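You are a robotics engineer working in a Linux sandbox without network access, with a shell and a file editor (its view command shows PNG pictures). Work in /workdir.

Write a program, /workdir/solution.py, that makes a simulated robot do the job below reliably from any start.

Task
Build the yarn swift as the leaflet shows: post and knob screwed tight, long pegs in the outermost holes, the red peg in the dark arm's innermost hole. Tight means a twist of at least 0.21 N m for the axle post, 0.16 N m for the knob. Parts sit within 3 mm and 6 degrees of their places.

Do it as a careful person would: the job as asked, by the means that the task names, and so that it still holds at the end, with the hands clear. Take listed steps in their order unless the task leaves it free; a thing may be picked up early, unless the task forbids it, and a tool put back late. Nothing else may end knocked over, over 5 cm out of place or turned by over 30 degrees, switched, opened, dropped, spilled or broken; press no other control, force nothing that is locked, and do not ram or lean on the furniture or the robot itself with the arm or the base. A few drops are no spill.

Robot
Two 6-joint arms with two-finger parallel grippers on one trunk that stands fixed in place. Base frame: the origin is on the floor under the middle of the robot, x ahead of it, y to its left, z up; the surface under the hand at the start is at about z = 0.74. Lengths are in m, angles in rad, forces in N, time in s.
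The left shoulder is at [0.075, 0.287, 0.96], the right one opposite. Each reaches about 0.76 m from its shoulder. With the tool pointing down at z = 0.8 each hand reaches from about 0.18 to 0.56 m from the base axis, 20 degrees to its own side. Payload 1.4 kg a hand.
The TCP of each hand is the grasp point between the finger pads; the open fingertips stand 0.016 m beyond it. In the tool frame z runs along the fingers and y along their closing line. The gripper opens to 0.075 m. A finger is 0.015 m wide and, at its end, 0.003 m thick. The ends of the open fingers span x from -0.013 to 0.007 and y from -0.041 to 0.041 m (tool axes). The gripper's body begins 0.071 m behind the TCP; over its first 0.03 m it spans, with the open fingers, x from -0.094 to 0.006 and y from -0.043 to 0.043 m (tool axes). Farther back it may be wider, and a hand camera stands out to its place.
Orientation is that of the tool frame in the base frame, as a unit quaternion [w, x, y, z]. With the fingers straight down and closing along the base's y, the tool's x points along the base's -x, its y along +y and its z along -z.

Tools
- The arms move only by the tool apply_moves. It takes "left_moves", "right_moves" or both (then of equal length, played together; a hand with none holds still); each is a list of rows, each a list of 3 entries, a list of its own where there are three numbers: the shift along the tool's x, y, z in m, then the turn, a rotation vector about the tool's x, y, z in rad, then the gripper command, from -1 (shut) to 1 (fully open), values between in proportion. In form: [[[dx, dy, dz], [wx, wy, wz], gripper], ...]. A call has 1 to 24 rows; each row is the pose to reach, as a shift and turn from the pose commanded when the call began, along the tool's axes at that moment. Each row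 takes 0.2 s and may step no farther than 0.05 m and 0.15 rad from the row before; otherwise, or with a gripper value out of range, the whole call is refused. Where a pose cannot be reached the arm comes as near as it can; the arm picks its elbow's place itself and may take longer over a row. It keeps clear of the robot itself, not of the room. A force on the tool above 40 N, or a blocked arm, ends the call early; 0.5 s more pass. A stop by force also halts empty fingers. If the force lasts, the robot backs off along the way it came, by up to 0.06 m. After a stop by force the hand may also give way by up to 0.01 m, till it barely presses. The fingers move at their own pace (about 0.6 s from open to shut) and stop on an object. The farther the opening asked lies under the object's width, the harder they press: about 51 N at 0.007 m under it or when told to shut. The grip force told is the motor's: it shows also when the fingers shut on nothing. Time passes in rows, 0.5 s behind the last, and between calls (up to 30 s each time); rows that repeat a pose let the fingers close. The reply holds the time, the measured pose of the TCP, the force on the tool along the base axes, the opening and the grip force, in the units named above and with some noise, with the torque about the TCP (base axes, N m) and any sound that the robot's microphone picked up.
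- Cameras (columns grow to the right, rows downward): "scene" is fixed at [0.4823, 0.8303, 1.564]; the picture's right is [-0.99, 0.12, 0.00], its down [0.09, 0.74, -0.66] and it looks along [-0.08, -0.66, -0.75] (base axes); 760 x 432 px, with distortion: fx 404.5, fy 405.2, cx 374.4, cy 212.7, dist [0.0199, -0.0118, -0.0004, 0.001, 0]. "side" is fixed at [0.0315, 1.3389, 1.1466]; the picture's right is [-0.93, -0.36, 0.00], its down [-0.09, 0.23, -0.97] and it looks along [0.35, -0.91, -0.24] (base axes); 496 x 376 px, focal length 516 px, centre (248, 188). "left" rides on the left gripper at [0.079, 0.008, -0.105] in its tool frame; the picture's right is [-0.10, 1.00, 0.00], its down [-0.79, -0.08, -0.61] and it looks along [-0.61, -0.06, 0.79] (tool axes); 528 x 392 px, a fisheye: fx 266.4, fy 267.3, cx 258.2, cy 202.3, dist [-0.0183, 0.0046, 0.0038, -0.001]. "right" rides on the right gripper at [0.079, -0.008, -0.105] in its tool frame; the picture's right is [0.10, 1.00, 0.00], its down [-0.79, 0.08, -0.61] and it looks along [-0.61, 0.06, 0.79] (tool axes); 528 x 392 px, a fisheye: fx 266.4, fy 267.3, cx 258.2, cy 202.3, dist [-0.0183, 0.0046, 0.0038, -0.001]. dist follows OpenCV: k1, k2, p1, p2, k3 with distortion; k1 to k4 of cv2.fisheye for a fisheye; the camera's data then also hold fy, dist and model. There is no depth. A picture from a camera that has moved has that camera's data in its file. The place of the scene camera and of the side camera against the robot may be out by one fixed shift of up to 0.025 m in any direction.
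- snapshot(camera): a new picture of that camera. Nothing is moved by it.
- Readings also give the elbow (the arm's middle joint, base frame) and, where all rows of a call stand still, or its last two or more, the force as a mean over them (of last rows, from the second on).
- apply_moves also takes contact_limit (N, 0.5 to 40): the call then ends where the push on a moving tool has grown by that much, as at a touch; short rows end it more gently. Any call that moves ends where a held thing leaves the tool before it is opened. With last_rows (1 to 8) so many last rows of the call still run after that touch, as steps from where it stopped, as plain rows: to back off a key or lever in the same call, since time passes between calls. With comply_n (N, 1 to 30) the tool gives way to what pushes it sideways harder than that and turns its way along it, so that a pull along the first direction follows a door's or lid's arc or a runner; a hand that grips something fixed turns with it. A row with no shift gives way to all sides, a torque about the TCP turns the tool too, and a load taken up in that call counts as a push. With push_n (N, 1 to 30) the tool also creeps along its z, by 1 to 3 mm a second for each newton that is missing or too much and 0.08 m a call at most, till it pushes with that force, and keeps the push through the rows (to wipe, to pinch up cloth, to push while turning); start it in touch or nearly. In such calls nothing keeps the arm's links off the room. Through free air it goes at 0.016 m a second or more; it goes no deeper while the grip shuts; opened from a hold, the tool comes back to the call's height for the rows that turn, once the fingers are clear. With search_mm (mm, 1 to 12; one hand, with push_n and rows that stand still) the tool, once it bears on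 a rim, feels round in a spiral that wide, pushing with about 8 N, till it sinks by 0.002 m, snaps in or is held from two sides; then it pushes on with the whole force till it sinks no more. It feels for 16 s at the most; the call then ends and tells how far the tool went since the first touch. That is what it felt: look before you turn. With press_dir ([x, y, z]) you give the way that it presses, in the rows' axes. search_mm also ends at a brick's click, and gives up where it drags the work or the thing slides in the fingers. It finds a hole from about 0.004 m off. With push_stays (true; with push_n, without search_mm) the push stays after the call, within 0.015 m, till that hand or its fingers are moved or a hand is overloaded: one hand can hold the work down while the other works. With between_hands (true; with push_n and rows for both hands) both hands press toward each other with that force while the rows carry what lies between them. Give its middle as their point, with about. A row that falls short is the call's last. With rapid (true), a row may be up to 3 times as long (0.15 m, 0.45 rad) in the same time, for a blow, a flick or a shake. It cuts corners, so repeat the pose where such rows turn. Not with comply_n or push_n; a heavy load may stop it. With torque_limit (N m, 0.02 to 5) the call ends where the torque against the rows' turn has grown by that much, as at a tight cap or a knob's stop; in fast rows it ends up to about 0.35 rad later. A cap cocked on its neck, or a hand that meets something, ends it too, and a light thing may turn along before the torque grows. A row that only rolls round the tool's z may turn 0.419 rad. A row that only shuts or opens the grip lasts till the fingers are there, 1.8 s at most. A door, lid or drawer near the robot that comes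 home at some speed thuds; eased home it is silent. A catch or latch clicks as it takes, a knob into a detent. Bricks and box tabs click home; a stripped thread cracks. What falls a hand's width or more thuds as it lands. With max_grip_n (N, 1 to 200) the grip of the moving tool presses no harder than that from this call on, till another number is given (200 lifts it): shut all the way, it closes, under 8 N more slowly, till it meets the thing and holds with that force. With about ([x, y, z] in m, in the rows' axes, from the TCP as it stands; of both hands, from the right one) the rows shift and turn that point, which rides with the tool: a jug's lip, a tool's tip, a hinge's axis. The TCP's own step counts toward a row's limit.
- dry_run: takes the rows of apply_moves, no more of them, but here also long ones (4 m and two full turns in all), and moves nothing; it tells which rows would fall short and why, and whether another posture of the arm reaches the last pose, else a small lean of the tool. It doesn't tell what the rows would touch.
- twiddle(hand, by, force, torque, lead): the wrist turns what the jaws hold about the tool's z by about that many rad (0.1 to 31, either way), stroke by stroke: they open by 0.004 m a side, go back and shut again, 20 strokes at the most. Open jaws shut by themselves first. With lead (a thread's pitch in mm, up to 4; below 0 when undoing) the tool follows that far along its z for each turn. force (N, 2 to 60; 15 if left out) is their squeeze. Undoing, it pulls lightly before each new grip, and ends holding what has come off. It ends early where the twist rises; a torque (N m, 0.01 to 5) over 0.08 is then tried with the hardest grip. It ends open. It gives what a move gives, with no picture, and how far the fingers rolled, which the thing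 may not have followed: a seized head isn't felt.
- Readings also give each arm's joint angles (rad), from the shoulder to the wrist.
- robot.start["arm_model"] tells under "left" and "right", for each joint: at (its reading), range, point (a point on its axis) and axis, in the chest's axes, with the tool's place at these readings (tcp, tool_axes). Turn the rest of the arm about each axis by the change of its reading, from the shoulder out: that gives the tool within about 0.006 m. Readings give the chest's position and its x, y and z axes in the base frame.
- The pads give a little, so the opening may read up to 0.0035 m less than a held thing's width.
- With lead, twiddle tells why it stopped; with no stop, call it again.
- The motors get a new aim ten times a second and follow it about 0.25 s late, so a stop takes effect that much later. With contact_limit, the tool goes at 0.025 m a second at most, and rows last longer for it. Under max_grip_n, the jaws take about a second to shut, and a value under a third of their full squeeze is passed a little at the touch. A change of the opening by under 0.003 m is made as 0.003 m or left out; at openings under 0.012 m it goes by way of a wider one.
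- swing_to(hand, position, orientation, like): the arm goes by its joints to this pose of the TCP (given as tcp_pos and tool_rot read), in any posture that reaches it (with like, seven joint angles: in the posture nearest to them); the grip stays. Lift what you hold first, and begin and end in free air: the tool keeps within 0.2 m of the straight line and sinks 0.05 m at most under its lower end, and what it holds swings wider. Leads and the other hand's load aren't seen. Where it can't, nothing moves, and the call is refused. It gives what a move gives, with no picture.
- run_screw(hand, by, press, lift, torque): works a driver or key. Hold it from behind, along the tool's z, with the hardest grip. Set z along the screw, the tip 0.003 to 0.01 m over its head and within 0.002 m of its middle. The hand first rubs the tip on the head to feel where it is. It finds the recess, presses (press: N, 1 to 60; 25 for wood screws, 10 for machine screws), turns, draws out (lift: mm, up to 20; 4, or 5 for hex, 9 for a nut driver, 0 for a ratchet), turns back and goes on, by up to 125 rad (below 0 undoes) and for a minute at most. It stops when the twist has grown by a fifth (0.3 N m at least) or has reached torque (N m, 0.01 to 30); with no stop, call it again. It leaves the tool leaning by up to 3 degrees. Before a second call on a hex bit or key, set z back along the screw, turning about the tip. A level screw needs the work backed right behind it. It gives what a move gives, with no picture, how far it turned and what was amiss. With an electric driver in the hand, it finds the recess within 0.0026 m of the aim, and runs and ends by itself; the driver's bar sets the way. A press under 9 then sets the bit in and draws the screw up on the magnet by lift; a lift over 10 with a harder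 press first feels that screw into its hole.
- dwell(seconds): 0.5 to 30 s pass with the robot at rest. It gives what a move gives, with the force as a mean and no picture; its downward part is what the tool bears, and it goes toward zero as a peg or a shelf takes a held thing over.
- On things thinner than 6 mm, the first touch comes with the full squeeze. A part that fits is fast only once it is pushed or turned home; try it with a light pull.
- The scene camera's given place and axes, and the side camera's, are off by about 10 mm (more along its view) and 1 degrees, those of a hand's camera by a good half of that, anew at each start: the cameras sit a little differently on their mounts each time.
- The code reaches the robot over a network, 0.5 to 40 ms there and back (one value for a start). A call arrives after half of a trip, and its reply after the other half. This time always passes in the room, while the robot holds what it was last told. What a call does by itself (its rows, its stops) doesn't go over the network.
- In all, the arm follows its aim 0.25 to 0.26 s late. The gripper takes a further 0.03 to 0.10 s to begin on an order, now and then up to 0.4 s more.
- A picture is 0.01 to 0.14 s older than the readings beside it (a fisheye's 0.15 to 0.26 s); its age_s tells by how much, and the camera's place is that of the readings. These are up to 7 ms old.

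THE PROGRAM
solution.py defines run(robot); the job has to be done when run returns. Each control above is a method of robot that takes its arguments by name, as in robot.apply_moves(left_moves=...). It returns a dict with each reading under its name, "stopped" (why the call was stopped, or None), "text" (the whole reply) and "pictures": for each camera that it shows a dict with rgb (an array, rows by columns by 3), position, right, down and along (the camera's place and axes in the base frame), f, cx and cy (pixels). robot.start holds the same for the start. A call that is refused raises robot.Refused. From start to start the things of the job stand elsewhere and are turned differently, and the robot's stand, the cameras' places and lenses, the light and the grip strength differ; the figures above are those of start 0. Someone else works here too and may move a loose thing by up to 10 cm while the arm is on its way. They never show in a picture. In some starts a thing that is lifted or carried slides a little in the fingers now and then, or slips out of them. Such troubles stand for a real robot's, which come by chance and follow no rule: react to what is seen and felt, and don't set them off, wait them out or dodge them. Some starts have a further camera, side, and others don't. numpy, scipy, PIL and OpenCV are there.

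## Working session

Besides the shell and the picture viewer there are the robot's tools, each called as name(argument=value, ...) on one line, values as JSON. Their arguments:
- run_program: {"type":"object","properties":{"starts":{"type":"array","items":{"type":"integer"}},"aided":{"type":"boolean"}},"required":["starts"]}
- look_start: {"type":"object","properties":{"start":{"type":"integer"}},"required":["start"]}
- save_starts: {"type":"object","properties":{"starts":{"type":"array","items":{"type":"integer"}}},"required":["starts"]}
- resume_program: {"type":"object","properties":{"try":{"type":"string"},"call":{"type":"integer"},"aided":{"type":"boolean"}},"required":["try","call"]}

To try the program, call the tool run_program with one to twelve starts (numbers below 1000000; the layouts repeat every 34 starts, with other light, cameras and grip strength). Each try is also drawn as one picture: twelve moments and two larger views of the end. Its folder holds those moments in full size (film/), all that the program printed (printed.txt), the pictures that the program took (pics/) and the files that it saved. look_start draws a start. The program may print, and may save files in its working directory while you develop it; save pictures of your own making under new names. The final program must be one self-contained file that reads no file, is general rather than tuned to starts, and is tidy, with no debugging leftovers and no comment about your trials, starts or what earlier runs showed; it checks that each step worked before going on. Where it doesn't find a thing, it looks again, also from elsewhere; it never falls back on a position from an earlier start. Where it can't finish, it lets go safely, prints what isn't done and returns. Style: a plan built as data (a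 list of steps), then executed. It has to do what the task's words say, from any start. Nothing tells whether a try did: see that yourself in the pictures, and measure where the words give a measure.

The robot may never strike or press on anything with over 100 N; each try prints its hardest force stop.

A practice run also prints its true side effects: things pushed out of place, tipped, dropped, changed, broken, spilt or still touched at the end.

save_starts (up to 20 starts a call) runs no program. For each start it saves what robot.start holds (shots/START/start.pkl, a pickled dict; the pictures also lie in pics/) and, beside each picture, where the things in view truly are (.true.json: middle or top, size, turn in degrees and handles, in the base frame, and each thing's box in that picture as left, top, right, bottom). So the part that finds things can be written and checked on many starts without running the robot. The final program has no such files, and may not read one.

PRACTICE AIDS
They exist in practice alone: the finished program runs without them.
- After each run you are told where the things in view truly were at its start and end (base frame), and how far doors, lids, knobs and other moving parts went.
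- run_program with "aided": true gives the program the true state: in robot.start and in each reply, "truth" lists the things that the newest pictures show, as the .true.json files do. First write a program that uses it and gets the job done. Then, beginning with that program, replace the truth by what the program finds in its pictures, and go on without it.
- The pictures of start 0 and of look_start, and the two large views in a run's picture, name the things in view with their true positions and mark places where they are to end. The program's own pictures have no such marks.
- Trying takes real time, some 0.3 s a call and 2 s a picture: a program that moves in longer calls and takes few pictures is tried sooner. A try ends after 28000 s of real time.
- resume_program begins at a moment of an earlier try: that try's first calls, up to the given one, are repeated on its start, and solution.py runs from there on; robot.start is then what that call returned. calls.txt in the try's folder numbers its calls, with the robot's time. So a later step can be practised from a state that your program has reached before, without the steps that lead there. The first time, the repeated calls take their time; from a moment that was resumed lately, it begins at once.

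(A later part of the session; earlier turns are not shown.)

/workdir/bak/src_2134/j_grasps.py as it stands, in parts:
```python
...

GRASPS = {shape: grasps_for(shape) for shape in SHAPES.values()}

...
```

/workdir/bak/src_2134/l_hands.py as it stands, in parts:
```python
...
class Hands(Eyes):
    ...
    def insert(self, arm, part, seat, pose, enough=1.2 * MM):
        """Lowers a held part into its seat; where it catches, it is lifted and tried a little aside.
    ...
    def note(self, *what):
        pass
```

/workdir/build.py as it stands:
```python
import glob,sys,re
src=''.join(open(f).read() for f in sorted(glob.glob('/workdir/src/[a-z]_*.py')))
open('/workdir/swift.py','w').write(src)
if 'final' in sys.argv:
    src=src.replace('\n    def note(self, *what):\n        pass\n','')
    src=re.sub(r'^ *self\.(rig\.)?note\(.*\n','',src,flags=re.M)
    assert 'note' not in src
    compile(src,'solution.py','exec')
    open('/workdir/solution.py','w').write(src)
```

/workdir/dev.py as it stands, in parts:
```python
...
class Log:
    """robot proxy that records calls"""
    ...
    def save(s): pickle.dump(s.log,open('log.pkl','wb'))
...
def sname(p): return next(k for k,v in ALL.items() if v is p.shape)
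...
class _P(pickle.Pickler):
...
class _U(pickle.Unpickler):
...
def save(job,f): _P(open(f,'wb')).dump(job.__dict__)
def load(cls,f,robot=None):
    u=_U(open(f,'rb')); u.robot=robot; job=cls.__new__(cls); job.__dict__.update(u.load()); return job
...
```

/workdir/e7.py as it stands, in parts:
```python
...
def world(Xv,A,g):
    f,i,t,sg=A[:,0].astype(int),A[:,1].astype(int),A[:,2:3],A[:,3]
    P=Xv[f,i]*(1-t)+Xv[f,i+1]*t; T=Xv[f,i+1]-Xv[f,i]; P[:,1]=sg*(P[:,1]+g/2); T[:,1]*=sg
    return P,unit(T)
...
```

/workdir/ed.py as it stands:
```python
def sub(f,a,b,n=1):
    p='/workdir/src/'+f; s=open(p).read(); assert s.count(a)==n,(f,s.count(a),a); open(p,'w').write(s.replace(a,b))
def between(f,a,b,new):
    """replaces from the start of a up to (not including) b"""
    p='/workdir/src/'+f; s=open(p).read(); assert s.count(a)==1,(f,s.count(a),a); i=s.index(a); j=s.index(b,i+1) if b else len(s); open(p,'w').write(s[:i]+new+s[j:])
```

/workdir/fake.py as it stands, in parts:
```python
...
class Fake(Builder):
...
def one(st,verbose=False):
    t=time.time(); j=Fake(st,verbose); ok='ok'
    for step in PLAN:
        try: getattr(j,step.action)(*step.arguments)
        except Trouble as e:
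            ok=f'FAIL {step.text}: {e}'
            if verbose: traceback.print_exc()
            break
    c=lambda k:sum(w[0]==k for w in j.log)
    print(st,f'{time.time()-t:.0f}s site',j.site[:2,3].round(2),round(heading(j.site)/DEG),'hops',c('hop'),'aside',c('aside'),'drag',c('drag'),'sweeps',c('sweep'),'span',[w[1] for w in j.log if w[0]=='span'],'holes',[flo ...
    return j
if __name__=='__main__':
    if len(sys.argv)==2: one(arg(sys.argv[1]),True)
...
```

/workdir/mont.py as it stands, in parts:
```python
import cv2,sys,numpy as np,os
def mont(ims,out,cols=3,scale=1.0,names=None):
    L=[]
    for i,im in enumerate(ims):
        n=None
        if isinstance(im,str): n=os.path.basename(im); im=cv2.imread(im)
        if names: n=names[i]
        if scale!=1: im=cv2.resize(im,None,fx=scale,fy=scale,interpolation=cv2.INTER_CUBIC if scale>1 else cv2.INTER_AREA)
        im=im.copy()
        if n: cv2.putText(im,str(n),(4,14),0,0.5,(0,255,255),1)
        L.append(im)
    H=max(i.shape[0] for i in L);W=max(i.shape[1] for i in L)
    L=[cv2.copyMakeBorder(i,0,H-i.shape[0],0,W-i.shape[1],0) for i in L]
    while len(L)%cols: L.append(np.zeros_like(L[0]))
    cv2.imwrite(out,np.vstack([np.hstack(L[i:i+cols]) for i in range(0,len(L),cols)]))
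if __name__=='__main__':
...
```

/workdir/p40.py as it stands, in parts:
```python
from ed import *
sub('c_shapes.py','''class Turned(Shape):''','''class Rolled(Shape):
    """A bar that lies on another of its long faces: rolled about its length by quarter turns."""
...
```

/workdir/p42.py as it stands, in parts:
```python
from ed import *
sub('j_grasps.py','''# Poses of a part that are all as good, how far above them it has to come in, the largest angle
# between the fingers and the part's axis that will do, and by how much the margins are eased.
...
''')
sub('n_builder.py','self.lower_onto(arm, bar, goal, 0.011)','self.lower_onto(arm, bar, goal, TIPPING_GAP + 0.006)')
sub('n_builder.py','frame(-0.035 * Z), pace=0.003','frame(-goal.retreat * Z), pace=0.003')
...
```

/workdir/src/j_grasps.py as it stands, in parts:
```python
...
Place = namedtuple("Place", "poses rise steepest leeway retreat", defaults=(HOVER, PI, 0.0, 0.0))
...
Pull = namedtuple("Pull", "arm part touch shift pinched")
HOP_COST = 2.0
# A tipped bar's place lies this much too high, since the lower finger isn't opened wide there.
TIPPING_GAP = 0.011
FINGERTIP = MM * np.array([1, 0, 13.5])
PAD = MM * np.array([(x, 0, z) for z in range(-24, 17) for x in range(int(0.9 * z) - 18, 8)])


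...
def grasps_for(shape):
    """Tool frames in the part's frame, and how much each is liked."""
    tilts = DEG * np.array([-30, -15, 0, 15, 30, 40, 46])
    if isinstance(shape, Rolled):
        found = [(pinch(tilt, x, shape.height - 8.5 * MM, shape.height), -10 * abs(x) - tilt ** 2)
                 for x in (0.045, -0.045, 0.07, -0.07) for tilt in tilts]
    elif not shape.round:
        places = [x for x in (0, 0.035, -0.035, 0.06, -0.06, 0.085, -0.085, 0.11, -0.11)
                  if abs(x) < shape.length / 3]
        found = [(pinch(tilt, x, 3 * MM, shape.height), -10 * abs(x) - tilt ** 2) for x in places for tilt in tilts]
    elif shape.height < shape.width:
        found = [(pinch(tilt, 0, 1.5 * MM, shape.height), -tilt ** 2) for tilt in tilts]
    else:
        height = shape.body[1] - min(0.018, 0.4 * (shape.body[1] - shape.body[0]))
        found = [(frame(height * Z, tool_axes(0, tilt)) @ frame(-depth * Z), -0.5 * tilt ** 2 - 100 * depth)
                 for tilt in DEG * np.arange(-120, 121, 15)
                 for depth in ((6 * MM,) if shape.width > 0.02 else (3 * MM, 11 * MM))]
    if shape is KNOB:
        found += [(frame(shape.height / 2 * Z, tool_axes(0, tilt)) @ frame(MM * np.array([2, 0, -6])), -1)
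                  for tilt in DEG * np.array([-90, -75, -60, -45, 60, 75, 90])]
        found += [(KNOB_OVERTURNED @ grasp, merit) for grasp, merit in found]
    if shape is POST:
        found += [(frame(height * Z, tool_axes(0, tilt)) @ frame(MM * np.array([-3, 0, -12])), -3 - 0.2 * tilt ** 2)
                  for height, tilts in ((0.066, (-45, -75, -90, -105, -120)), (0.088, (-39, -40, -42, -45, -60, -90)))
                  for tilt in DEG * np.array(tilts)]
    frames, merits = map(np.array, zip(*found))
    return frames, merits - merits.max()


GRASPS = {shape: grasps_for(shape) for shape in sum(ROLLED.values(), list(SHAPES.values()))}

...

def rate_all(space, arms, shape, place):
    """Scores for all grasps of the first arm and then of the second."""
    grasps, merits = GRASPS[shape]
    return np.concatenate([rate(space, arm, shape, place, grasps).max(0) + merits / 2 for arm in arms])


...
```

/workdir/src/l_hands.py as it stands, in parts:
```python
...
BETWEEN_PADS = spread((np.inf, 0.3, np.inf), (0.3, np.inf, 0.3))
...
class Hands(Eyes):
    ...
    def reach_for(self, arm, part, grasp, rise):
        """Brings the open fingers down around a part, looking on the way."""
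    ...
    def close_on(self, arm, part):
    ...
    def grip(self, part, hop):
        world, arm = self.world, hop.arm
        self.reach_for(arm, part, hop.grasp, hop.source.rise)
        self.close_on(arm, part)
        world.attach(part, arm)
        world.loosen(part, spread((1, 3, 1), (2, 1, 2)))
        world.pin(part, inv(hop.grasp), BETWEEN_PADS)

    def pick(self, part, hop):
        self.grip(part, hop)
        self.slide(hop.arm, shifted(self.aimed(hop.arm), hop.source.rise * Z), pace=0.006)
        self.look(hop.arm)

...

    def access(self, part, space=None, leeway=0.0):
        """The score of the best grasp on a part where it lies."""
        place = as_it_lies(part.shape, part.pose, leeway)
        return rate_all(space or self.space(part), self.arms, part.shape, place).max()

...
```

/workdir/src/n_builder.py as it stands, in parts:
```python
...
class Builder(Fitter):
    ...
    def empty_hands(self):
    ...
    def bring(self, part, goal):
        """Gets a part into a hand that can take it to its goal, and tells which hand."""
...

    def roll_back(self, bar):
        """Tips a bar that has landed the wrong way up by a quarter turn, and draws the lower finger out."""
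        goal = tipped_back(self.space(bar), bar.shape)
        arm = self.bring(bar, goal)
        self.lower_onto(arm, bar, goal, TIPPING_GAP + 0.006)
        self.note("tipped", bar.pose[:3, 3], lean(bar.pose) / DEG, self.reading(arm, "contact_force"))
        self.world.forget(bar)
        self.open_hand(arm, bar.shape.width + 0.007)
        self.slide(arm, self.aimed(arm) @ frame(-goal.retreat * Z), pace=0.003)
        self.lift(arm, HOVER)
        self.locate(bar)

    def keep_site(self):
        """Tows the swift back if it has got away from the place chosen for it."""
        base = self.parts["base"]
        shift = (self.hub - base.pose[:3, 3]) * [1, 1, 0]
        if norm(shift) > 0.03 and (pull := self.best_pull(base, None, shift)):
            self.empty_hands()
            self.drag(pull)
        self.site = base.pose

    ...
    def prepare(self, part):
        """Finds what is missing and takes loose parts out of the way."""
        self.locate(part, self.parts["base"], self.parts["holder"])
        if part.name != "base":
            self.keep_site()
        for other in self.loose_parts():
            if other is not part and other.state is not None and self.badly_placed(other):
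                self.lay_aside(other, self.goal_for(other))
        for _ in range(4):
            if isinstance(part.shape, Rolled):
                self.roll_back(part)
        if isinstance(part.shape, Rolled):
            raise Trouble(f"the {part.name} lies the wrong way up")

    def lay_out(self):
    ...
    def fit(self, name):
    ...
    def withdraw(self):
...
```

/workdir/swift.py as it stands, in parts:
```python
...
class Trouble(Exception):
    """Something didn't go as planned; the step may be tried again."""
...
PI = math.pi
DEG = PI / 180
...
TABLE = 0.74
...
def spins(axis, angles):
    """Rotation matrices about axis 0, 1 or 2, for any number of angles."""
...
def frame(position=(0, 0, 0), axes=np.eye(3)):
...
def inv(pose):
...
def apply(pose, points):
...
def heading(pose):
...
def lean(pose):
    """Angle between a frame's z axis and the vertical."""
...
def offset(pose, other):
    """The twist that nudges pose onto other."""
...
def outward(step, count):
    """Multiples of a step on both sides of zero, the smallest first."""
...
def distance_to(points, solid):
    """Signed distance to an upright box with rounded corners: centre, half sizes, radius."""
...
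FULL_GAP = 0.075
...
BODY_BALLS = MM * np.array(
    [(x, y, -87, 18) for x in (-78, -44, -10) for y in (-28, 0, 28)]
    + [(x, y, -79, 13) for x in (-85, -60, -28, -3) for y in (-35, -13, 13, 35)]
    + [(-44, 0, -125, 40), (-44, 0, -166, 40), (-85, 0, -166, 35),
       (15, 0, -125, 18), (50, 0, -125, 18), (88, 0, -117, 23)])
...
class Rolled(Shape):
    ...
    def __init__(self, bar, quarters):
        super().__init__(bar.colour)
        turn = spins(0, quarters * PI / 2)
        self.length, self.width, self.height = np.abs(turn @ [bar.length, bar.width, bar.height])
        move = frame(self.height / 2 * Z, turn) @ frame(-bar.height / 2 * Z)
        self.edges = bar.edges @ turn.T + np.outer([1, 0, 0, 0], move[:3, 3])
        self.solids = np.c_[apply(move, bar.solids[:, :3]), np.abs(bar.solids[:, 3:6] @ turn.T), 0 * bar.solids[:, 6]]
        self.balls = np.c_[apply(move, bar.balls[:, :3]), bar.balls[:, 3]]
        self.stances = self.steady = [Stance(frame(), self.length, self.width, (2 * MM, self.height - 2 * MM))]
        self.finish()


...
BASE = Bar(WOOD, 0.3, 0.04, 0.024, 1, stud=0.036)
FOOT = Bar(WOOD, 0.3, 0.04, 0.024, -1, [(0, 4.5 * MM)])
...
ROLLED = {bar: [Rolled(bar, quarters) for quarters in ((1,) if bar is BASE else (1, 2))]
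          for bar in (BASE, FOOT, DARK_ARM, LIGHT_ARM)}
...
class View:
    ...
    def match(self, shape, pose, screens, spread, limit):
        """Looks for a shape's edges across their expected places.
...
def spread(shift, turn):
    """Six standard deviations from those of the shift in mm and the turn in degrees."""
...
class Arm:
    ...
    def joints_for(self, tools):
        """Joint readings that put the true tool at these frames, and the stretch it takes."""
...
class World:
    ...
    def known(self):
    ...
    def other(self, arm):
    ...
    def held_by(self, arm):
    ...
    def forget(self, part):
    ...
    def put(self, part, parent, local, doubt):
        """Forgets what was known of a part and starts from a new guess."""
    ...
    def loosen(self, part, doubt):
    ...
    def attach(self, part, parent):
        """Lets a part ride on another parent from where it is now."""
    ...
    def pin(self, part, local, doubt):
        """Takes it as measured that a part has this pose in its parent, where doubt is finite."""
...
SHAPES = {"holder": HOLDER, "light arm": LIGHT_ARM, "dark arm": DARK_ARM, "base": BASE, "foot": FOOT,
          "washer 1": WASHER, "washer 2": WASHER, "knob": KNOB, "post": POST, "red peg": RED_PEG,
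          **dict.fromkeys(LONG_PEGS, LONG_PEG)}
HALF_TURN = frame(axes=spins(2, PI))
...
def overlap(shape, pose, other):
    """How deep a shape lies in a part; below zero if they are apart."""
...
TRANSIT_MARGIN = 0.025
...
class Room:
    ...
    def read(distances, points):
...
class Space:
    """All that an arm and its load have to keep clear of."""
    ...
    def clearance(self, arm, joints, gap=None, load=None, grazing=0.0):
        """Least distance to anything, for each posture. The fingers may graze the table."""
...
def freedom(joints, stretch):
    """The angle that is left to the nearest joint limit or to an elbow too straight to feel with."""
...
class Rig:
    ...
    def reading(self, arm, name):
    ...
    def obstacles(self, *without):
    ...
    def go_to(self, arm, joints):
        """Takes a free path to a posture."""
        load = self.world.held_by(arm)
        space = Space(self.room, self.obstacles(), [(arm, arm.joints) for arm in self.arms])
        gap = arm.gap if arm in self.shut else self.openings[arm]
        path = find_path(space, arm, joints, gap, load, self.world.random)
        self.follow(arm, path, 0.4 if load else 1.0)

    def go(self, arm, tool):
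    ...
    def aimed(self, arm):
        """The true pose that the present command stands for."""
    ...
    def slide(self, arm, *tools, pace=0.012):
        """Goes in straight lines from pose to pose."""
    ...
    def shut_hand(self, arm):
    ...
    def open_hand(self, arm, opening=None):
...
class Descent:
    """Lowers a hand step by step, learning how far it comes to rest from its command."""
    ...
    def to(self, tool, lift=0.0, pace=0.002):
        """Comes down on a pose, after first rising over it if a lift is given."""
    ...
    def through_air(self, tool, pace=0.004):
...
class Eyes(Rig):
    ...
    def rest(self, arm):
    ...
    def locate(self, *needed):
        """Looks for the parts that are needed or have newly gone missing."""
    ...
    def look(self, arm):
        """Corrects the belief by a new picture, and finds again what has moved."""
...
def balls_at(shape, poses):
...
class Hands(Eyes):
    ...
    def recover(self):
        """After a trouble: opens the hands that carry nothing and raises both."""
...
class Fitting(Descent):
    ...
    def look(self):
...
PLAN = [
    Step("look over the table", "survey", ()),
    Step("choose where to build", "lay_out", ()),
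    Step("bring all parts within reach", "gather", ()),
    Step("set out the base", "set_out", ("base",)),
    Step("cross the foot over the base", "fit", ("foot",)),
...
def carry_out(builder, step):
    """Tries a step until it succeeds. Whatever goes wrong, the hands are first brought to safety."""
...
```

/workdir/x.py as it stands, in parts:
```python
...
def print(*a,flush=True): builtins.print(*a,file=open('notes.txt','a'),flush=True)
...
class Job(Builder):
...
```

```bash
cd /workdir && export OMP_NUM_THREADS=1 && cp bak/src_038/l_hands.py src/l_hands.py && cp bak/src_038/j_grasps.py src/j_grasps.py && cat > /tmp/e.py <<'EOF'
import sys; sys.path.insert(0,'/workdir')
from ed import *
sub('c_shapes', '''        move = frame(self.height / 2 * Z, turn) @ frame(-bar.height / 2 * Z)
''','''        self.true_frame = move = frame(self.height / 2 * Z, turn) @ frame(-bar.height / 2 * Z)
''')
sub('j_grasps','''        places = [x for x in (0, 0.035, -0.035, 0.06, -0.06, 0.085, -0.085, 0.11, -0.11)
                  if abs(x) < shape.length / 3]
''','''        places = [x for x in (0, 0.035, -0.035, 0.06, -0.06, 0.085, -0.085, 0.11, -0.11)
                  if 0.05 * isinstance(shape, Rolled) <= abs(x) < shape.length / 3]
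''')
sub('j_grasps','for shape in SHAPES.values()}','for shape in sum(ROLLED.values(), list(SHAPES.values()))}')
sub('j_grasps','''HOP_COST = 2.0
''','''HOP_COST = 2.0
# Where a bar may pass from hand to hand, and how far a hand stands off before or after.
MID_AIR = np.array([frame((x, y, z), spins(2, yaw)) for x in (0.34, 0.42) for y in (-0.08, 0, 0.08)
                    for z in (1.0, 1.08) for yaw in np.arange(12) * PI / 6])
STAND_OFF = frame(-0.05 * Z)
''')
sub('j_grasps','''def rate_all(space''','''def plan_handover(space, giver, taker, bar):
    """A pose in the air for a rolled bar, and a grasp by which the other hand takes it there by its true top."""
    def postures(arm, tools):
        joints, stretch = arm.joints_for(np.stack([tools, tools @ STAND_OFF], -3))
        return joints, freedom(joints, stretch).min(-1)

    grasps, merits = GRASPS[SHAPES[bar.name]]
    grasps, merits = bar.shape.true_frame @ np.r_[grasps, HALF_TURN @ grasps], np.tile(merits, 2)
    beside = np.abs(grasps[:, 0, 3] - inv(bar.local)[0, 3]) > 0.085
    grasps, merits = grasps[beside], merits[beside]
    poses = (MID_AIR[:, None] @ frame(axes=spins(0, outward(PI / 8, 4)))).reshape(-1, 4, 4)
    giving, giver_spare = postures(giver, poses @ inv(bar.local))
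    taking, taker_spare = postures(taker, poses[:, None] @ grasps)
    spare = np.minimum(giver_spare[:, None], taker_spare)
    scores = np.where(spare > 0.08, 6 * np.minimum(spare, 0.3) + merits, -np.inf)
    for flat in np.argsort(-scores, None)[:np.isfinite(scores).sum()][:400]:
        pose, grasp = divmod(flat, len(grasps))
        meeting = Space(space.room, [], [(giver, giving[pose, 0]), (taker, taking[pose, grasp, 0])])
        meeting.things = space.things + [(bar.shape, poses[pose])]
        if (space.clearance(giver, giving[pose, :1], load=bar)[0] > TRANSIT_MARGIN
                and meeting.clearance(giver, giving[pose], FULL_GAP).min() > 0.01
                and meeting.clearance(taker, taking[pose, grasp], FULL_GAP).min() > 0.01):
            return poses[pose], grasps[grasp]
    raise Trouble(f"the {bar.name} can't be passed to the other hand as it is held")


def rate_all(space''')
sub('h_rig','''        space = Space(self.room, self.obstacles(), [(arm, arm.joints) for arm in self.arms])
''','''        things = [part for part in self.world.known() if part is not load]
        space = Space(self.room, things, [(arm, arm.joints) for arm in self.arms])
''')
sub('l_hands','''        self.close_on(arm, part)
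        world.attach(part, arm)
        world.loosen(part, spread((1, 3, 1), (2, 1, 2)))
        world.pin(part, inv(hop.grasp), BETWEEN_PADS)
''','''        self.close_on(arm, part)
        self.carry(arm, part, hop.grasp)

    def carry(self, arm, part, grasp):
        """From now on a part rides in a hand."""
        self.world.attach(part, arm)
        self.world.loosen(part, spread((1, 3, 1), (2, 1, 2)))
        self.world.pin(part, inv(grasp), BETWEEN_PADS)
''')
sub('l_hands','''        world, arm = self.world, hop.arm
        self.reach_for(arm, part, hop.grasp, hop.source.rise)
        self.close_on(arm, part)
        self.carry(arm, part, hop.grasp)
''','''        self.reach_for(hop.arm, part, hop.grasp, hop.source.rise)
        self.close_on(hop.arm, part)
        self.carry(hop.arm, part, hop.grasp)
''')
sub('l_hands','''    def access(self''','''    def hand_over(self, giver, bar):
        """Passes a rolled bar to the other hand, which then holds it the right way up."""
        taker, upright = self.world.other(giver), SHAPES[bar.name]
        pose, grasp = plan_handover(self.space(), giver, taker, bar)
        self.note("handover", giver.name, pose[:3, 3], heading(pose) / DEG, lean(pose) / DEG, bar.grasp[:3, 3], grasp[:3, 3])
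        self.rest(taker)
        self.go(giver, pose @ inv(bar.local))
        self.look(giver)
        self.openings[taker], descent = FULL_GAP, Descent(self, taker)
        self.go(taker, bar.pose @ grasp @ STAND_OFF)
        self.world.fit(self.look(taker), [bar])
        descent.through_air(bar.pose @ grasp @ frame(-0.025 * Z))
        descent.to(bar.pose @ grasp)
        self.shut_hand(taker)
        self.note("taken", offset(bar.pose @ grasp, taker.pose), taker.gap, self.reading(taker, "contact_force"))
        if abs(taker.gap - upright.width) > 0.005:
            self.draw_back(taker)
            raise Trouble(f"the {taker.name} hand missed the {bar.name}")
        back = bar.shape.true_frame
        bar.shape, bar.grasp = upright, inv(back) @ grasp
        self.world.put(bar, giver, bar.local @ back, spread(3, 3))
        self.carry(taker, bar, bar.grasp)
        self.draw_back(giver)
        self.look(taker)

    def draw_back(self, arm):
        """Opens the fingers wide and takes them off along their length."""
        self.open_hand(arm, FULL_GAP)
        self.slide(arm, self.aimed(arm) @ STAND_OFF, pace=0.006)
        self.rest(arm)

    def access(self''')
between('n_builder','    def roll_back(self','    def keep_site','')
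sub('n_builder','''        for _ in range(4):
            if isinstance(part.shape, Rolled):
                self.roll_back(part)
        if isinstance(part.shape, Rolled):
            raise Trouble(f"the {part.name} lies the wrong way up")
''','''        if isinstance(part.shape, Rolled):
            self.hand_over(self.bring(part, Place(MID_AIR[::5])), part)
''')
EOF
cat ed.py; python3 /tmp/e.py; grep -n "def keep_site" -B6 src/n_builder.py; grep -n "def carry" src/*.py
```

```text
def sub(f,a,b,n=1):
    p='/workdir/src/'+f; s=open(p).read(); assert s.count(a)==n,(f,s.count(a),a); open(p,'w').write(s.replace(a,b))
def between(f,a,b,new):
    """replaces from the start of a up to (not including) b"""
    p='/workdir/src/'+f; s=open(p).read(); assert s.count(a)==1,(f,s.count(a),a); i=s.index(a); j=s.index(b,i+1) if b else len(s); open(p,'w').write(s[:i]+new+s[j:])
146-        self.world.forget(bar)
147-        self.open_hand(arm, bar.shape.width + 0.007)
148-        self.slide(arm, self.aimed(arm) @ frame(-goal.retreat * Z), pace=0.003)
149-        self.lift(arm, HOVER)
150-        self.locate(bar)
151-
152:    def keep_site(self):
src/a_geom.py:121:def carry(source, target):
src/z_plan.py:28:def carry_out(builder, step):Traceback (most recent call last):
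  File "/tmp/e.py", line 3, in <module>
    sub('c_shapes', '''        move = frame(self.height / 2 * Z, turn) @ frame(-bar.height / 2 * Z)
    ~~~^^^^^^^^^^^^^^^^^^^^^^^^^^^^^^^^^^^^^^^^^^^^^^^^^^^^^^^^^^^^^^^^^^^^^^^^^^^^^^^^^^^^^^^^^^^^
    ''','''        self.true_frame = move = frame(self.height / 2 * Z, turn) @ frame(-bar.height / 2 * Z)
    ^^^^^^^^^^^^^^^^^^^^^^^^^^^^^^^^^^^^^^^^^^^^^^^^^^^^^^^^^^^^^^^^^^^^^^^^^^^^^^^^^^^^^^^^^^^^^^^^^^^^^
    ''')
    ^^^^
  File "/workdir/ed.py", line 2, in sub
    p='/workdir/src/'+f; s=open(p).read(); assert s.count(a)==n,(f,s.count(a),a); open(p,'w').write(s.replace(a,b))
                           ~~~~^^^
FileNotFoundError: [Errno 2] No such file or directory: '/workdir/src/c_shapes'
```

```bash
cd /workdir && export OMP_NUM_THREADS=1 && grep -n "def hold\|\.hold(" src/*.py; sed -i -E "s/(sub|between)\('([a-z]_[a-z]+)',/\1('\2.py',/; s/self\.carry\(/self.hold(/g; s/def carry\(self/def hold(self/" /tmp/e.py && python3 /tmp/e.py && python3 build.py && cat > mc3.py <<'EOF'
"""mc3.py STEP NAME quarters nsamples [layouts]: a bar lands rolled near its way; the step is played kinematically"""
from fake import *
import io,os
from dev import _P,_U
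step,name,Q,N=int(sys.argv[1]),sys.argv[2],int(sys.argv[3]),int(sys.argv[4])
class F(Fake):
    def note(s,*w):
        if w[0]=='handover': s.log.append(('tip',w[1],*[np.round(x,2).tolist() for x in w[2:]]))
        super().note(*w)
    def hand_over(s,giver,bar):
        s.w=SHAPES[bar.name].width; fit=s.world.fit; s.world.fit=lambda *a:None
        try: super().hand_over(giver,bar)
        finally: del s.world.fit
    def send(s,a,aims,**o):
        super().send(a,aims,**o)
        if a in s.shut and not s.world.held_by(a): a.gap=getattr(s,'w',.03)
        return True
def clone(j):
    b=io.BytesIO(); _P(b).dump(j.__dict__); b.seek(0); k=F.__new__(F); k.__dict__.update(_U(b).load()); return k
def f(n):
    j=F(n); r=np.random.default_rng(n); out=[]
    try:
        for st in PLAN[:step]: getattr(j,st.action)(*st.arguments)
    except Trouble as e: return []
    p0=j.parts[name].pose; hub=j.site[:3,3]
    for tries in range(3000):
        if len(out)>=N: break
        k=clone(j); p=k.parts[name]; p.shape=ROLLED[p.shape][Q-1]; p.has_fallen=True
        c=p0[:3,3]+(hub-p0[:3,3])*r.uniform(0,.6)+r.normal(0,.03,3); c[2]=TABLE
        pose=frame(c,spins(2,heading(p0)+r.normal(0,.4)+PI*r.integers(2)))
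        if any(overlap(p.shape,pose,o)>0 for o in k.world.known() if o is not p) or k.room.read(k.room.inland,balls_at(p.shape,pose)).min()<.005: continue
        k.world.put(p,None,pose,spread(1,1)); k.log=[]; t=time.time(); res='ok'
        try: getattr(k,PLAN[step].action)(*PLAN[step].arguments)
        except Trouble as e: res=str(e)
        out.append(res)
        if res!='ok' or os.environ.get('V'): print(n,c[:2].round(2),round(heading(pose)/DEG),res,f'{time.time()-t:.0f}s',[w if w[0] in('tip','LIMIT') else w[0] for w in k.log],flush=True)
    return out
if __name__=='__main__':
    from multiprocessing import Pool
    res=sum(Pool(2).map(f,[int(a) for a in sys.argv[5:]] or range(0,34,3),1),[])
    print(name,Q,res.count('ok'),'of',len(res))
EOF
V=1 timeout 500 python3 mc3.py 4 foot 2 2 0 7 13 24; V=1 timeout 500 python3 mc3.py 7 'dark arm' 1 2 0 7
```

```text
7 [ 0.49 -0.16] -168 ok 1s ['hop', ('tip', 'right', [0.42, -0.08, 1.08], 180.0, 90.0, [-0.06, 0.0, 0.02], [0.04, 0.0, 0.01])]
7 [ 0.44 -0.13] -163 ok 1s ['hop', ('tip', 'right', [0.42, -0.08, 1.08], 180.0, 90.0, [-0.06, 0.0, 0.02], [0.04, 0.0, 0.01])]
0 [0.3  0.11] -101 ok 1s ['hop', ('tip', 'right', [0.42, -0.08, 1.08], 180.0, 90.0, [-0.06, 0.0, 0.02], [0.04, 0.0, 0.01])]
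0 [0.31 0.11] -58 ok 1s ['hop', ('tip', 'right', [0.42, -0.08, 1.08], 180.0, 90.0, [-0.06, 0.0, 0.02], [0.04, 0.0, 0.01])]
13 [ 0.41 -0.12] 173 ok 1s ['hop', ('tip', 'right', [0.42, -0.08, 1.08], 180.0, 90.0, [-0.06, 0.0, 0.02], [0.04, 0.0, 0.01])]
24 [0.4  0.02] 171 ok 1s ['hop', ('tip', 'right', [0.42, -0.08, 1.08], 180.0, 90.0, [-0.06, 0.0, 0.02], [0.04, 0.0, 0.01])]
13 [ 0.41 -0.03] 22 ok 1s ['hop', ('tip', 'right', [0.42, -0.08, 1.08], 0.0, 90.0, [0.06, 0.0, 0.02], [-0.04, -0.0, 0.01])]
24 [0.42 0.09] -140 ok 1s ['hop', ('tip', 'left', [0.42, -0.08, 1.08], 150.0, 90.0, [0.06, -0.0, 0.02], [-0.06, -0.0, 0.01]), 'hop']
foot 2 8 of 8
0 [0.46 0.32] 172 the dark arm can't be passed to the other hand as it is held 1s ['hop']
0 [0.44 0.39] -13 the dark arm can't be passed to the other hand as it is held 2s ['hop']
7 [0.56 0.27] -173 the dark arm can't be passed to the other hand as it is held 1s ['hop']
7 [0.5  0.26] -2 ok 1s ['hop', ('tip', 'left', [0.34, 0.0, 1.08], -30.0, 45.0, [-0.06, -0.0, 0.02], [0.03, -0.01, 0.02]), 'hop']
dark arm 1 1 of 4
```

```bash
cd /workdir && export OMP_NUM_THREADS=1 && cat > t39.py <<'EOF'
from fake import *
j=Fake(0)
for st in PLAN[:7]: getattr(j,st.action)(*st.arguments)
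for a in j.arms: j.rest(a)
import itertools
def test(name,Q,giver,g):
    bar=j.parts[name]; keep=bar.parent,bar.state,bar.shape
    bar.shape=ROLLED[SHAPES[name]][Q-1]; bar.parent,bar.state=giver,inv(g)
    try: t=time.time(); p,gr=plan_handover(j.space(),giver,j.world.other(giver),bar); r=f'{abs(gr[0,3]-g[0,3]):.2f}/{lean(p)/DEG:.0f}'
    except Trouble: r='--'
    bar.parent,bar.state,bar.shape=keep; return r
for name,Q in (('dark arm',1),('dark arm',2),('foot',1),('foot',2)):
    G=GRASPS[ROLLED[SHAPES[name]][Q-1]][0].reshape(-1,7,4,4)
    for giver in j.arms:
        print(name,Q,giver.name,[test(name,Q,giver,t@G[k,i]) for t in (frame(),HALF_TURN) for k in (0,1) for i in (0,2,4,6)],flush=True)
EOF
time python3 t39.py
```

```text
dark arm 1 left ['--', '0.09/45', '--', '--', '--', '0.17/45', '0.10/23', '--', '--', '0.14/23', '--', '--', '--', '0.15/90', '0.10/90', '--']
dark arm 1 right ['--', '0.14/23', '--', '--', '--', '0.15/45', '0.10/90', '--', '--', '0.09/45', '--', '--', '--', '0.17/45', '0.10/23', '--']
dark arm 2 left ['0.11/90', '0.10/90', '0.09/90', '--', '0.17/90', '0.09/90', '0.12/90', '--', '0.11/90', '0.10/90', '0.09/90', '--', '0.17/90', '0.09/90', '0.12/90', '--']
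dark arm 2 right ['0.11/90', '0.10/90', '0.09/90', '--', '0.17/90', '0.09/90', '0.12/90', '--', '0.11/90', '0.10/90', '0.09/90', '--', '0.17/90', '0.09/90', '0.12/90', '--']
foot 1 left ['--', '0.09/68', '--', '--', '--', '0.15/45', '0.09/23', '0.09/23', '--', '--', '--', '--', '--', '0.16/90', '0.10/45', '0.10/68']
foot 1 right ['--', '--', '--', '--', '--', '0.16/68', '0.10/90', '0.10/68', '--', '0.09/45', '--', '--', '--', '0.15/45', '0.09/23', '0.09/0']
foot 2 left ['0.11/90', '0.09/90', '0.10/90', '--', '--', '0.10/90', '0.12/90', '0.09/90', '0.11/90', '0.09/90', '0.10/90', '--', '--', '0.10/90', '0.12/90', '0.09/90']
foot 2 right ['0.11/90', '0.09/90', '0.10/90', '--', '--', '0.10/90', '0.12/90', '0.09/90', '0.11/90', '0.09/90', '0.10/90', '--', '--', '0.10/90', '0.12/90', '0.09/90']
real	1m44.877s
user	1m37.034s
sys	0m7.811s
```

```bash
cd /workdir && export OMP_NUM_THREADS=1 && cat > /tmp/e.py <<'EOF'
import sys; sys.path.insert(0,'/workdir')
from ed import *
sub('j_grasps.py','def plan_handover(space, giver, taker, bar):','def plan_handover(space, giver, taker, bar, random):')
sub('l_hands.py','plan_handover(self.space(), giver, taker, bar)','plan_handover(self.space(), giver, taker, bar, self.world.random)')
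sub('j_grasps.py','''    scores = np.where(spare > 0.08, 6 * np.minimum(spare, 0.3) + merits, -np.inf)
    for flat in np.argsort(-scores, None)[:np.isfinite(scores).sum()][:400]:
''','''    # The scatter keeps the candidates that are tried from being all alike.
    scores = np.where(spare > 0.08, 6 * np.minimum(spare, 0.3) + merits / 2 + random.random(spare.shape), -np.inf)
    for flat in np.argsort(-scores, None)[:np.isfinite(scores).sum()][:2000]:
''')
EOF
python3 /tmp/e.py; python3 build.py; sed -i 's/j.world.other(giver),bar)/j.world.other(giver),bar,j.world.random)/; s/for giver in j.arms:/for giver in j.arms[:1]:/; s/{lean(p)\/DEG:.0f}/{lean(p)\/DEG:.0f}\/{time.time()-t:.0f}s/' t39.py; time python3 t39.py
```

```text
dark arm 1 left ['--', '0.09/68/0s', '--', '--', '--', '0.17/45/0s', '0.10/45/0s', '--', '--', '0.14/23/1s', '--', '--', '--', '0.16/45/1s', '0.15/90/0s', '--']
dark arm 2 left ['0.11/90/0s', '0.10/90/0s', '0.14/90/0s', '--', '0.17/90/0s', '0.12/90/0s', '0.12/90/0s', '--', '0.11/90/0s', '0.10/90/0s', '0.09/90/0s', '--', '0.17/90/0s', '0.15/90/1s', '0.15/90/0s', '--']
foot 1 left ['--', '0.09/45/0s', '--', '--', '--', '0.15/45/1s', '0.09/0/0s', '0.09/23/0s', '--', '--', '--', '--', '--', '0.16/68/0s', '0.10/45/0s', '0.10/68/0s']
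foot 2 left ['0.13/90/0s', '0.09/90/0s', '0.12/90/0s', '--', '--', '0.15/90/0s', '0.09/90/0s', '0.09/90/0s', '0.11/90/0s', '0.09/90/0s', '0.12/90/0s', '--', '--', '0.15/90/0s', '0.12/90/0s', '0.12/90/0s']
real	1m23.593s
user	1m19.591s
sys	0m3.983s
```

```bash
cd /workdir && export OMP_NUM_THREADS=1 && cat > t40.py <<'EOF'
from fake import *
import inspect,swift
j=Fake(0)
for st in PLAN[:7]: getattr(j,st.action)(*st.arguments)
for a in j.arms: j.rest(a)
src=inspect.getsource(swift.plan_handover).replace("        if (space.clearance","        R.append((space.clearance(giver, giving[pose, :1], load=bar)[0],meeting.clearance(giver, giving[pose], FULL_GAP).min(),meeting.clearance(taker, taking[pose, grasp], FULL_GAP).min(),spare[pose,grasp]))\n        if (space.clearance")
R=[]; G0=dict(swift.__dict__,R=R); exec(src,G0)
def test(name,Q,giver,g):
    bar=j.parts[name]; keep=bar.parent,bar.state,bar.shape; R.clear()
    bar.shape=ROLLED[SHAPES[name]][Q-1]; bar.parent,bar.state=giver,inv(g)
    try: p,gr=G0['plan_handover'](j.space(),giver,j.world.other(giver),bar,j.world.random); r='ok'
    except Trouble: r='--'
    bar.parent,bar.state,bar.shape=keep; A=np.array(R); print(name,Q,g[:3,3].round(3),g[:3,2].round(2),r,len(R),A.max(0).round(3) if len(R) else '',(A[:,:3]>[.025,.01,.01]).mean(0).round(2) if len(R) else '',flush=True)
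for name,Q in (('dark arm',1),):
    G=GRASPS[ROLLED[SHAPES[name]][Q-1]][0].reshape(-1,7,4,4)
    for k in (0,1):
        for i in (0,2,4,6): test(name,Q,j.arms[0],G[k,i])
EOF
time python3 t40.py
```

```text
dark arm 1 [0.048 0.    0.019] [-0.5   0.   -0.87] -- 359 [0.06  0.    0.02  0.451] [0.97 0.   0.49]
dark arm 1 [0.054 0.    0.019] [ 0.  0. -1.] ok 1 [0.06  0.015 0.018 0.408] [1. 1. 1.]
dark arm 1 [0.057 0.    0.02 ] [ 0.5   0.   -0.87] -- 2000 [ 0.06  -0.005 -0.008  0.565] [1. 0. 0.]
dark arm 1 [0.059 0.    0.019] [ 0.72  0.   -0.69] -- 2000 [ 0.06  -0.018 -0.018  0.566] [1. 0. 0.]
dark arm 1 [-0.072  0.     0.019] [-0.5   0.   -0.87] -- 461 [ 0.06  -0.003  0.004  0.565] [0.91 0.   0.  ]
dark arm 1 [-0.066  0.     0.019] [ 0.  0. -1.] ok 58 [0.06  0.012 0.018 0.555] [1.   0.02 0.03]
dark arm 1 [-0.063  0.     0.02 ] [ 0.5   0.   -0.87] ok 1 [0.06  0.023 0.02  0.433] [1. 1. 1.]
dark arm 1 [-0.061  0.     0.019] [ 0.72  0.   -0.69] -- 2000 [ 0.06  -0.018  0.02   0.578] [1.   0.   0.49]
real	1m5.969s
user	1m4.820s
sys	0m1.136s
```

```bash
cd /workdir && export OMP_NUM_THREADS=1 && cat > t41.py <<'EOF'
from dev import *
import glob,re,collections
for n in ('foot','dark arm'):
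    s=SHAPES[n]; G=GRASPS[s][0]
    c=apply(G,BODY_BALLS[:,:3]); d=(np.min([distance_to(c,so) for so in s.solids],0)-BODY_BALLS[:,3]).min(1); t=(c[...,2]-BODY_BALLS[:,3]).min(1)
    print(n,'self',(d*1000).round().reshape(-1,7)[[0,3,4,5,6]].astype(int).tolist(),'table',(t*1000).round()[:7])
C=collections.Counter()
for f in glob.glob('runs/03[0-9]*/notes.txt'):
    for l in open(f):
        if m:=re.match(r'\[\d+\] hop (base|foot|dark arm|light arm) \w+ \[(.*?)\] (\S+)',l): C[round(float(m[2].split()[0]),2),round(180-float(m[3])/DEG)]+=1
print(sorted(C.items()))
EOF
python3 t41.py
sed -i 's/for k in (0,1) for i in (0,2,4,6)/for k in (0,1,2,3) for i in (1,2,3)/; s/for t in (frame(),HALF_TURN)/for t in (frame(),)/; s/\/{time.time()-t:.0f}s//' t39.py; python3 t39.py
```

```text
foot self [[8, 37, 61, 60, 31, 6, -10], [11, 37, 61, 60, 31, 6, -10], [8, 37, 61, 60, 49, 40, 37], [24, 44, 61, 60, 31, 6, -10], [8, 37, 61, 60, 53, 45, 39]] table [32. 61. 85. 84. 55. 30. 14.]
dark arm self [[12, 41, 65, 64, 35, 10, -6], [12, 41, 65, 64, 35, 10, -6], [12, 41, 65, 64, 35, 10, -6], [12, 41, 65, 64, 35, 10, -6], [12, 41, 65, 64, 36, 16, 7]] table [32. 61. 85. 84. 55. 30. 14.]
[((-0.06, 0), 27), ((-0.06, 15), 15), ((-0.06, 30), 9), ((-0.06, 46), 2), ((-0.04, 15), 30), ((-0.04, 30), 14), ((-0.04, 46), 2), ((-0.03, 0), 2), ((-0.01, 15), 2), ((-0.0, 0), 74), ((0.0, 15), 34), ((-0.0, 30), 8), ((-0.0, 40), 2), ((0.01, 15), 1), ((0.01, 30), 1), ((0.03, 0), 2), ((0.03, 15), 9), ((0.03, 30), 3), ((0.06, 0), 5), ((0.06, 15), 1)]
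dark arm 1 left ['0.09/90', '0.09/68', '0.17/68', '0.18/45', '0.17/45', '0.10/23', '0.11/68', '0.12/45', '0.19/45', '0.18/45', '0.17/45', '0.09/45']
dark arm 2 left ['0.10/90', '0.10/90', '0.11/90', '0.10/90', '0.18/90', '0.09/90', '0.09/90', '0.09/90', '0.09/90', '0.13/90', '0.17/90', '0.09/90']
foot 1 left ['0.09/90', '0.09/68', '--', '--', '0.15/23', '0.10/23', '0.11/45', '0.12/45', '0.17/68', '0.18/45', '0.15/45', '0.12/45']
foot 2 left ['0.09/90', '0.09/90', '0.12/90', '0.12/90', '0.15/90', '0.10/90', '0.12/90', '0.14/90', '0.09/90', '0.13/90', '0.15/90', '0.09/90']
```

```bash
cd /workdir && export OMP_NUM_THREADS=1 && python3 - <<'EOF'
from ed import *
sub('j_grasps.py','0.05 * isinstance(shape, Rolled)','0.08 * isinstance(shape, Rolled)')
sub('n_builder.py','Place(MID_AIR[::5])','Place(MID_AIR[::5], steepest=20 * DEG)')
EOF
python3 build.py && cat > solution.py <<'EOF'
import sys; sys.path.insert(0,'/workdir')
from x import *
def cycle(j,name,Q):
    """turns a bar the wrong way up by a handover, and lets the program put it right"""
    p=j.parts[name]; bar=SHAPES[name]; rolled=ROLLED[bar][Q-1]; keep=GRASPS[bar]
    if p.shape is not bar: return
    GRASPS[bar]=GRASPS[ROLLED[FOOT if bar is BASE else bar][1]]
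    try:
        arm=j.bring(p,Place(MID_AIR[::5],steepest=20*DEG))
        bar.true_frame=inv(rolled.true_frame); SHAPES[name]=rolled
        j.hand_over(arm,p)
    finally: SHAPES[name]=bar; GRASPS[bar]=keep
    j.empty_hands(); j.world.forget(p); p.has_fallen=True; j.locate(p)
    was=sname(p)
    if isinstance(p.shape,Rolled): j.hand_over(j.bring(p,Place(MID_AIR[::5],steepest=20*DEG)),p)
    j.empty_hands(); j.world.forget(p); j.locate(p)
    print('ROLL',j.robot.n,Q,was,'->',sname(p)); builtins.print(Q,was,'->',sname(p),end='; ')
def run(robot):
    L=Log(robot); j=Job(L)
    try:
        for st in PLAN[:3]: carry_out(j,st)
        for name,Q in (('foot',2),('dark arm',1),('light arm',2),('base',1),('foot',1)):
            try: cycle(j,name,Q)
            except Trouble as e: print('TROUBLE',name,Q,e); builtins.print('TROUBLE',name,Q,e); j.recover(); j.empty_hands()
            except Exception as e: print('CRASH',traceback.format_exc()); builtins.print('CRASH',e); j.recover()
        j.withdraw()
    finally: L.save()
EOF
grep -n "def sname" -A4 dev.py; (timeout 280 python3 mc3.py 7 'dark arm' 1 2 0 7 13 24;  timeout 280 python3 mc3.py 3 base 1 2 0 7 13 24)
```

```text
66:def sname(p): return next(k for k,v in ALL.items() if v is p.shape)
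67-Arm.shape=None
68-class _P(pickle.Pickler):
69-    def persistent_id(s,o):
70-        if isinstance(o,Shape): return next(k for k,v in ALL.items() if v is o)
dark arm 1 8 of 8
base 1 8 of 8
```

run_program(starts=[0,7], aided=true)

```text
start 0: the program ran to its end; ended at 961 s after 466 calls; force stops 0; side effects: none; picture: runs/042_start0/film.png
truly, at the start (base frame, m): swift base middle [0.398, 0.281, 0.758], turned -166.0 degrees; cross foot middle [0.247, 0.044, 0.752], turned 91.0 degrees; glide washer middle [0.589, 0.14, 0.744], turned 98.0 degrees; glide washer middle [0.385, -0.408, 0.744], turned 55.0 degrees; dark arm middle [0.505, 0.394, 0.75], turned 4.0 degrees; light arm middle [0.489, 0.517, 0.75], turned 16.0 degrees; long peg middle [0.466, -0.202, 0.803], turned -73.0 degrees; long peg middle [0.519, -0.185, 0.803], turned -73.0 degrees; long peg middle [0.571, -0.169, 0.803], turned -73.0 degrees; long peg middle [0.624, -0.153, 0.803], turned -73.0 degrees; short peg middle [0.414, -0.218, 0.779], turned -73.0 degrees; axle post middle [0.399, -0.309, 0.755], turned -166.0 degrees; knob middle [0.343, 0.161, 0.75], turned 155.0 degrees; peg holder middle [0.519, -0.185, 0.751], turned -73.0 degrees
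truly, at the end (base frame, m): 
TROUBLE foot 2 the foot has moved
TROUBLE dark arm 1 the dark arm doesn't stay in the hand as needed
TROUBLE light arm 2 the light arm doesn't stay in the hand as needed
1 base/1 -> base; 1 foot/1 -> foot;

start 7: the program ran to its end; ended at 666 s after 282 calls; force stops 0; side effects: none; picture: runs/042_start7/film.png
truly, at the start (base frame, m): swift base middle [0.505, 0.073, 0.758], turned 92.0 degrees; cross foot middle [0.451, -0.149, 0.752], turned 1.0 degrees; glide washer middle [0.645, -0.235, 0.744], turned -16.0 degrees; glide washer middle [0.453, -0.348, 0.744], turned -4.0 degrees; dark arm middle [0.518, 0.288, 0.75], turned -4.0 degrees; light arm middle [0.596, 0.432, 0.75], turned -8.0 degrees; long peg middle [0.386, -0.269, 0.803], turned -88.0 degrees; long peg middle [0.441, -0.267, 0.803], turned -88.0 degrees; long peg middle [0.496, -0.266, 0.803], turned -88.0 degrees; long peg middle [0.551, -0.264, 0.803], turned -88.0 degrees; short peg middle [0.331, -0.27, 0.779], turned -88.0 degrees; axle post middle [0.398, -0.004, 0.755], turned 37.0 degrees; knob middle [0.581, 0.03, 0.75], turned 50.0 degrees; peg holder middle [0.441, -0.267, 0.751], turned -88.0 degrees
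truly, at the end (base frame, m): swift base middle [0.349, 0.081, 0.758], turned -112.0 degrees; cross foot middle [0.418, -0.081, 0.752], turned -157.0 degrees; glide washer middle [0.645, -0.235, 0.744], turned -16.0 degrees; glide washer middle [0.453, -0.348, 0.744], turned -4.0 degrees; dark arm middle [0.594, 0.201, 0.75], turned -68.0 degrees; light arm middle [0.578, 0.429, 0.75], turned -9.0 degrees; long peg middle [0.386, -0.269, 0.803], turned -88.0 degrees; long peg middle [0.441, -0.267, 0.803], turned -88.0 degrees; long peg middle [0.496, -0.266, 0.803], turned -88.0 degrees; long peg middle [0.551, -0.264, 0.803], turned -88.0 degrees; short peg middle [0.331, -0.27, 0.779], turned -88.0 degrees; axle post middle [0.398, -0.004, 0.755], turned 37.0 degrees; knob middle [0.581, 0.03, 0.75], turned 50.0 degrees; peg holder middle [0.441, -0.267, 0.751], turned -88.0 degrees
TROUBLE foot 2 the foot has moved
1 dark arm/1 -> dark arm; TROUBLE light arm 2 the left arm was stopped on its way
1 base/1 -> base; 1 foot/1 -> foot;
```

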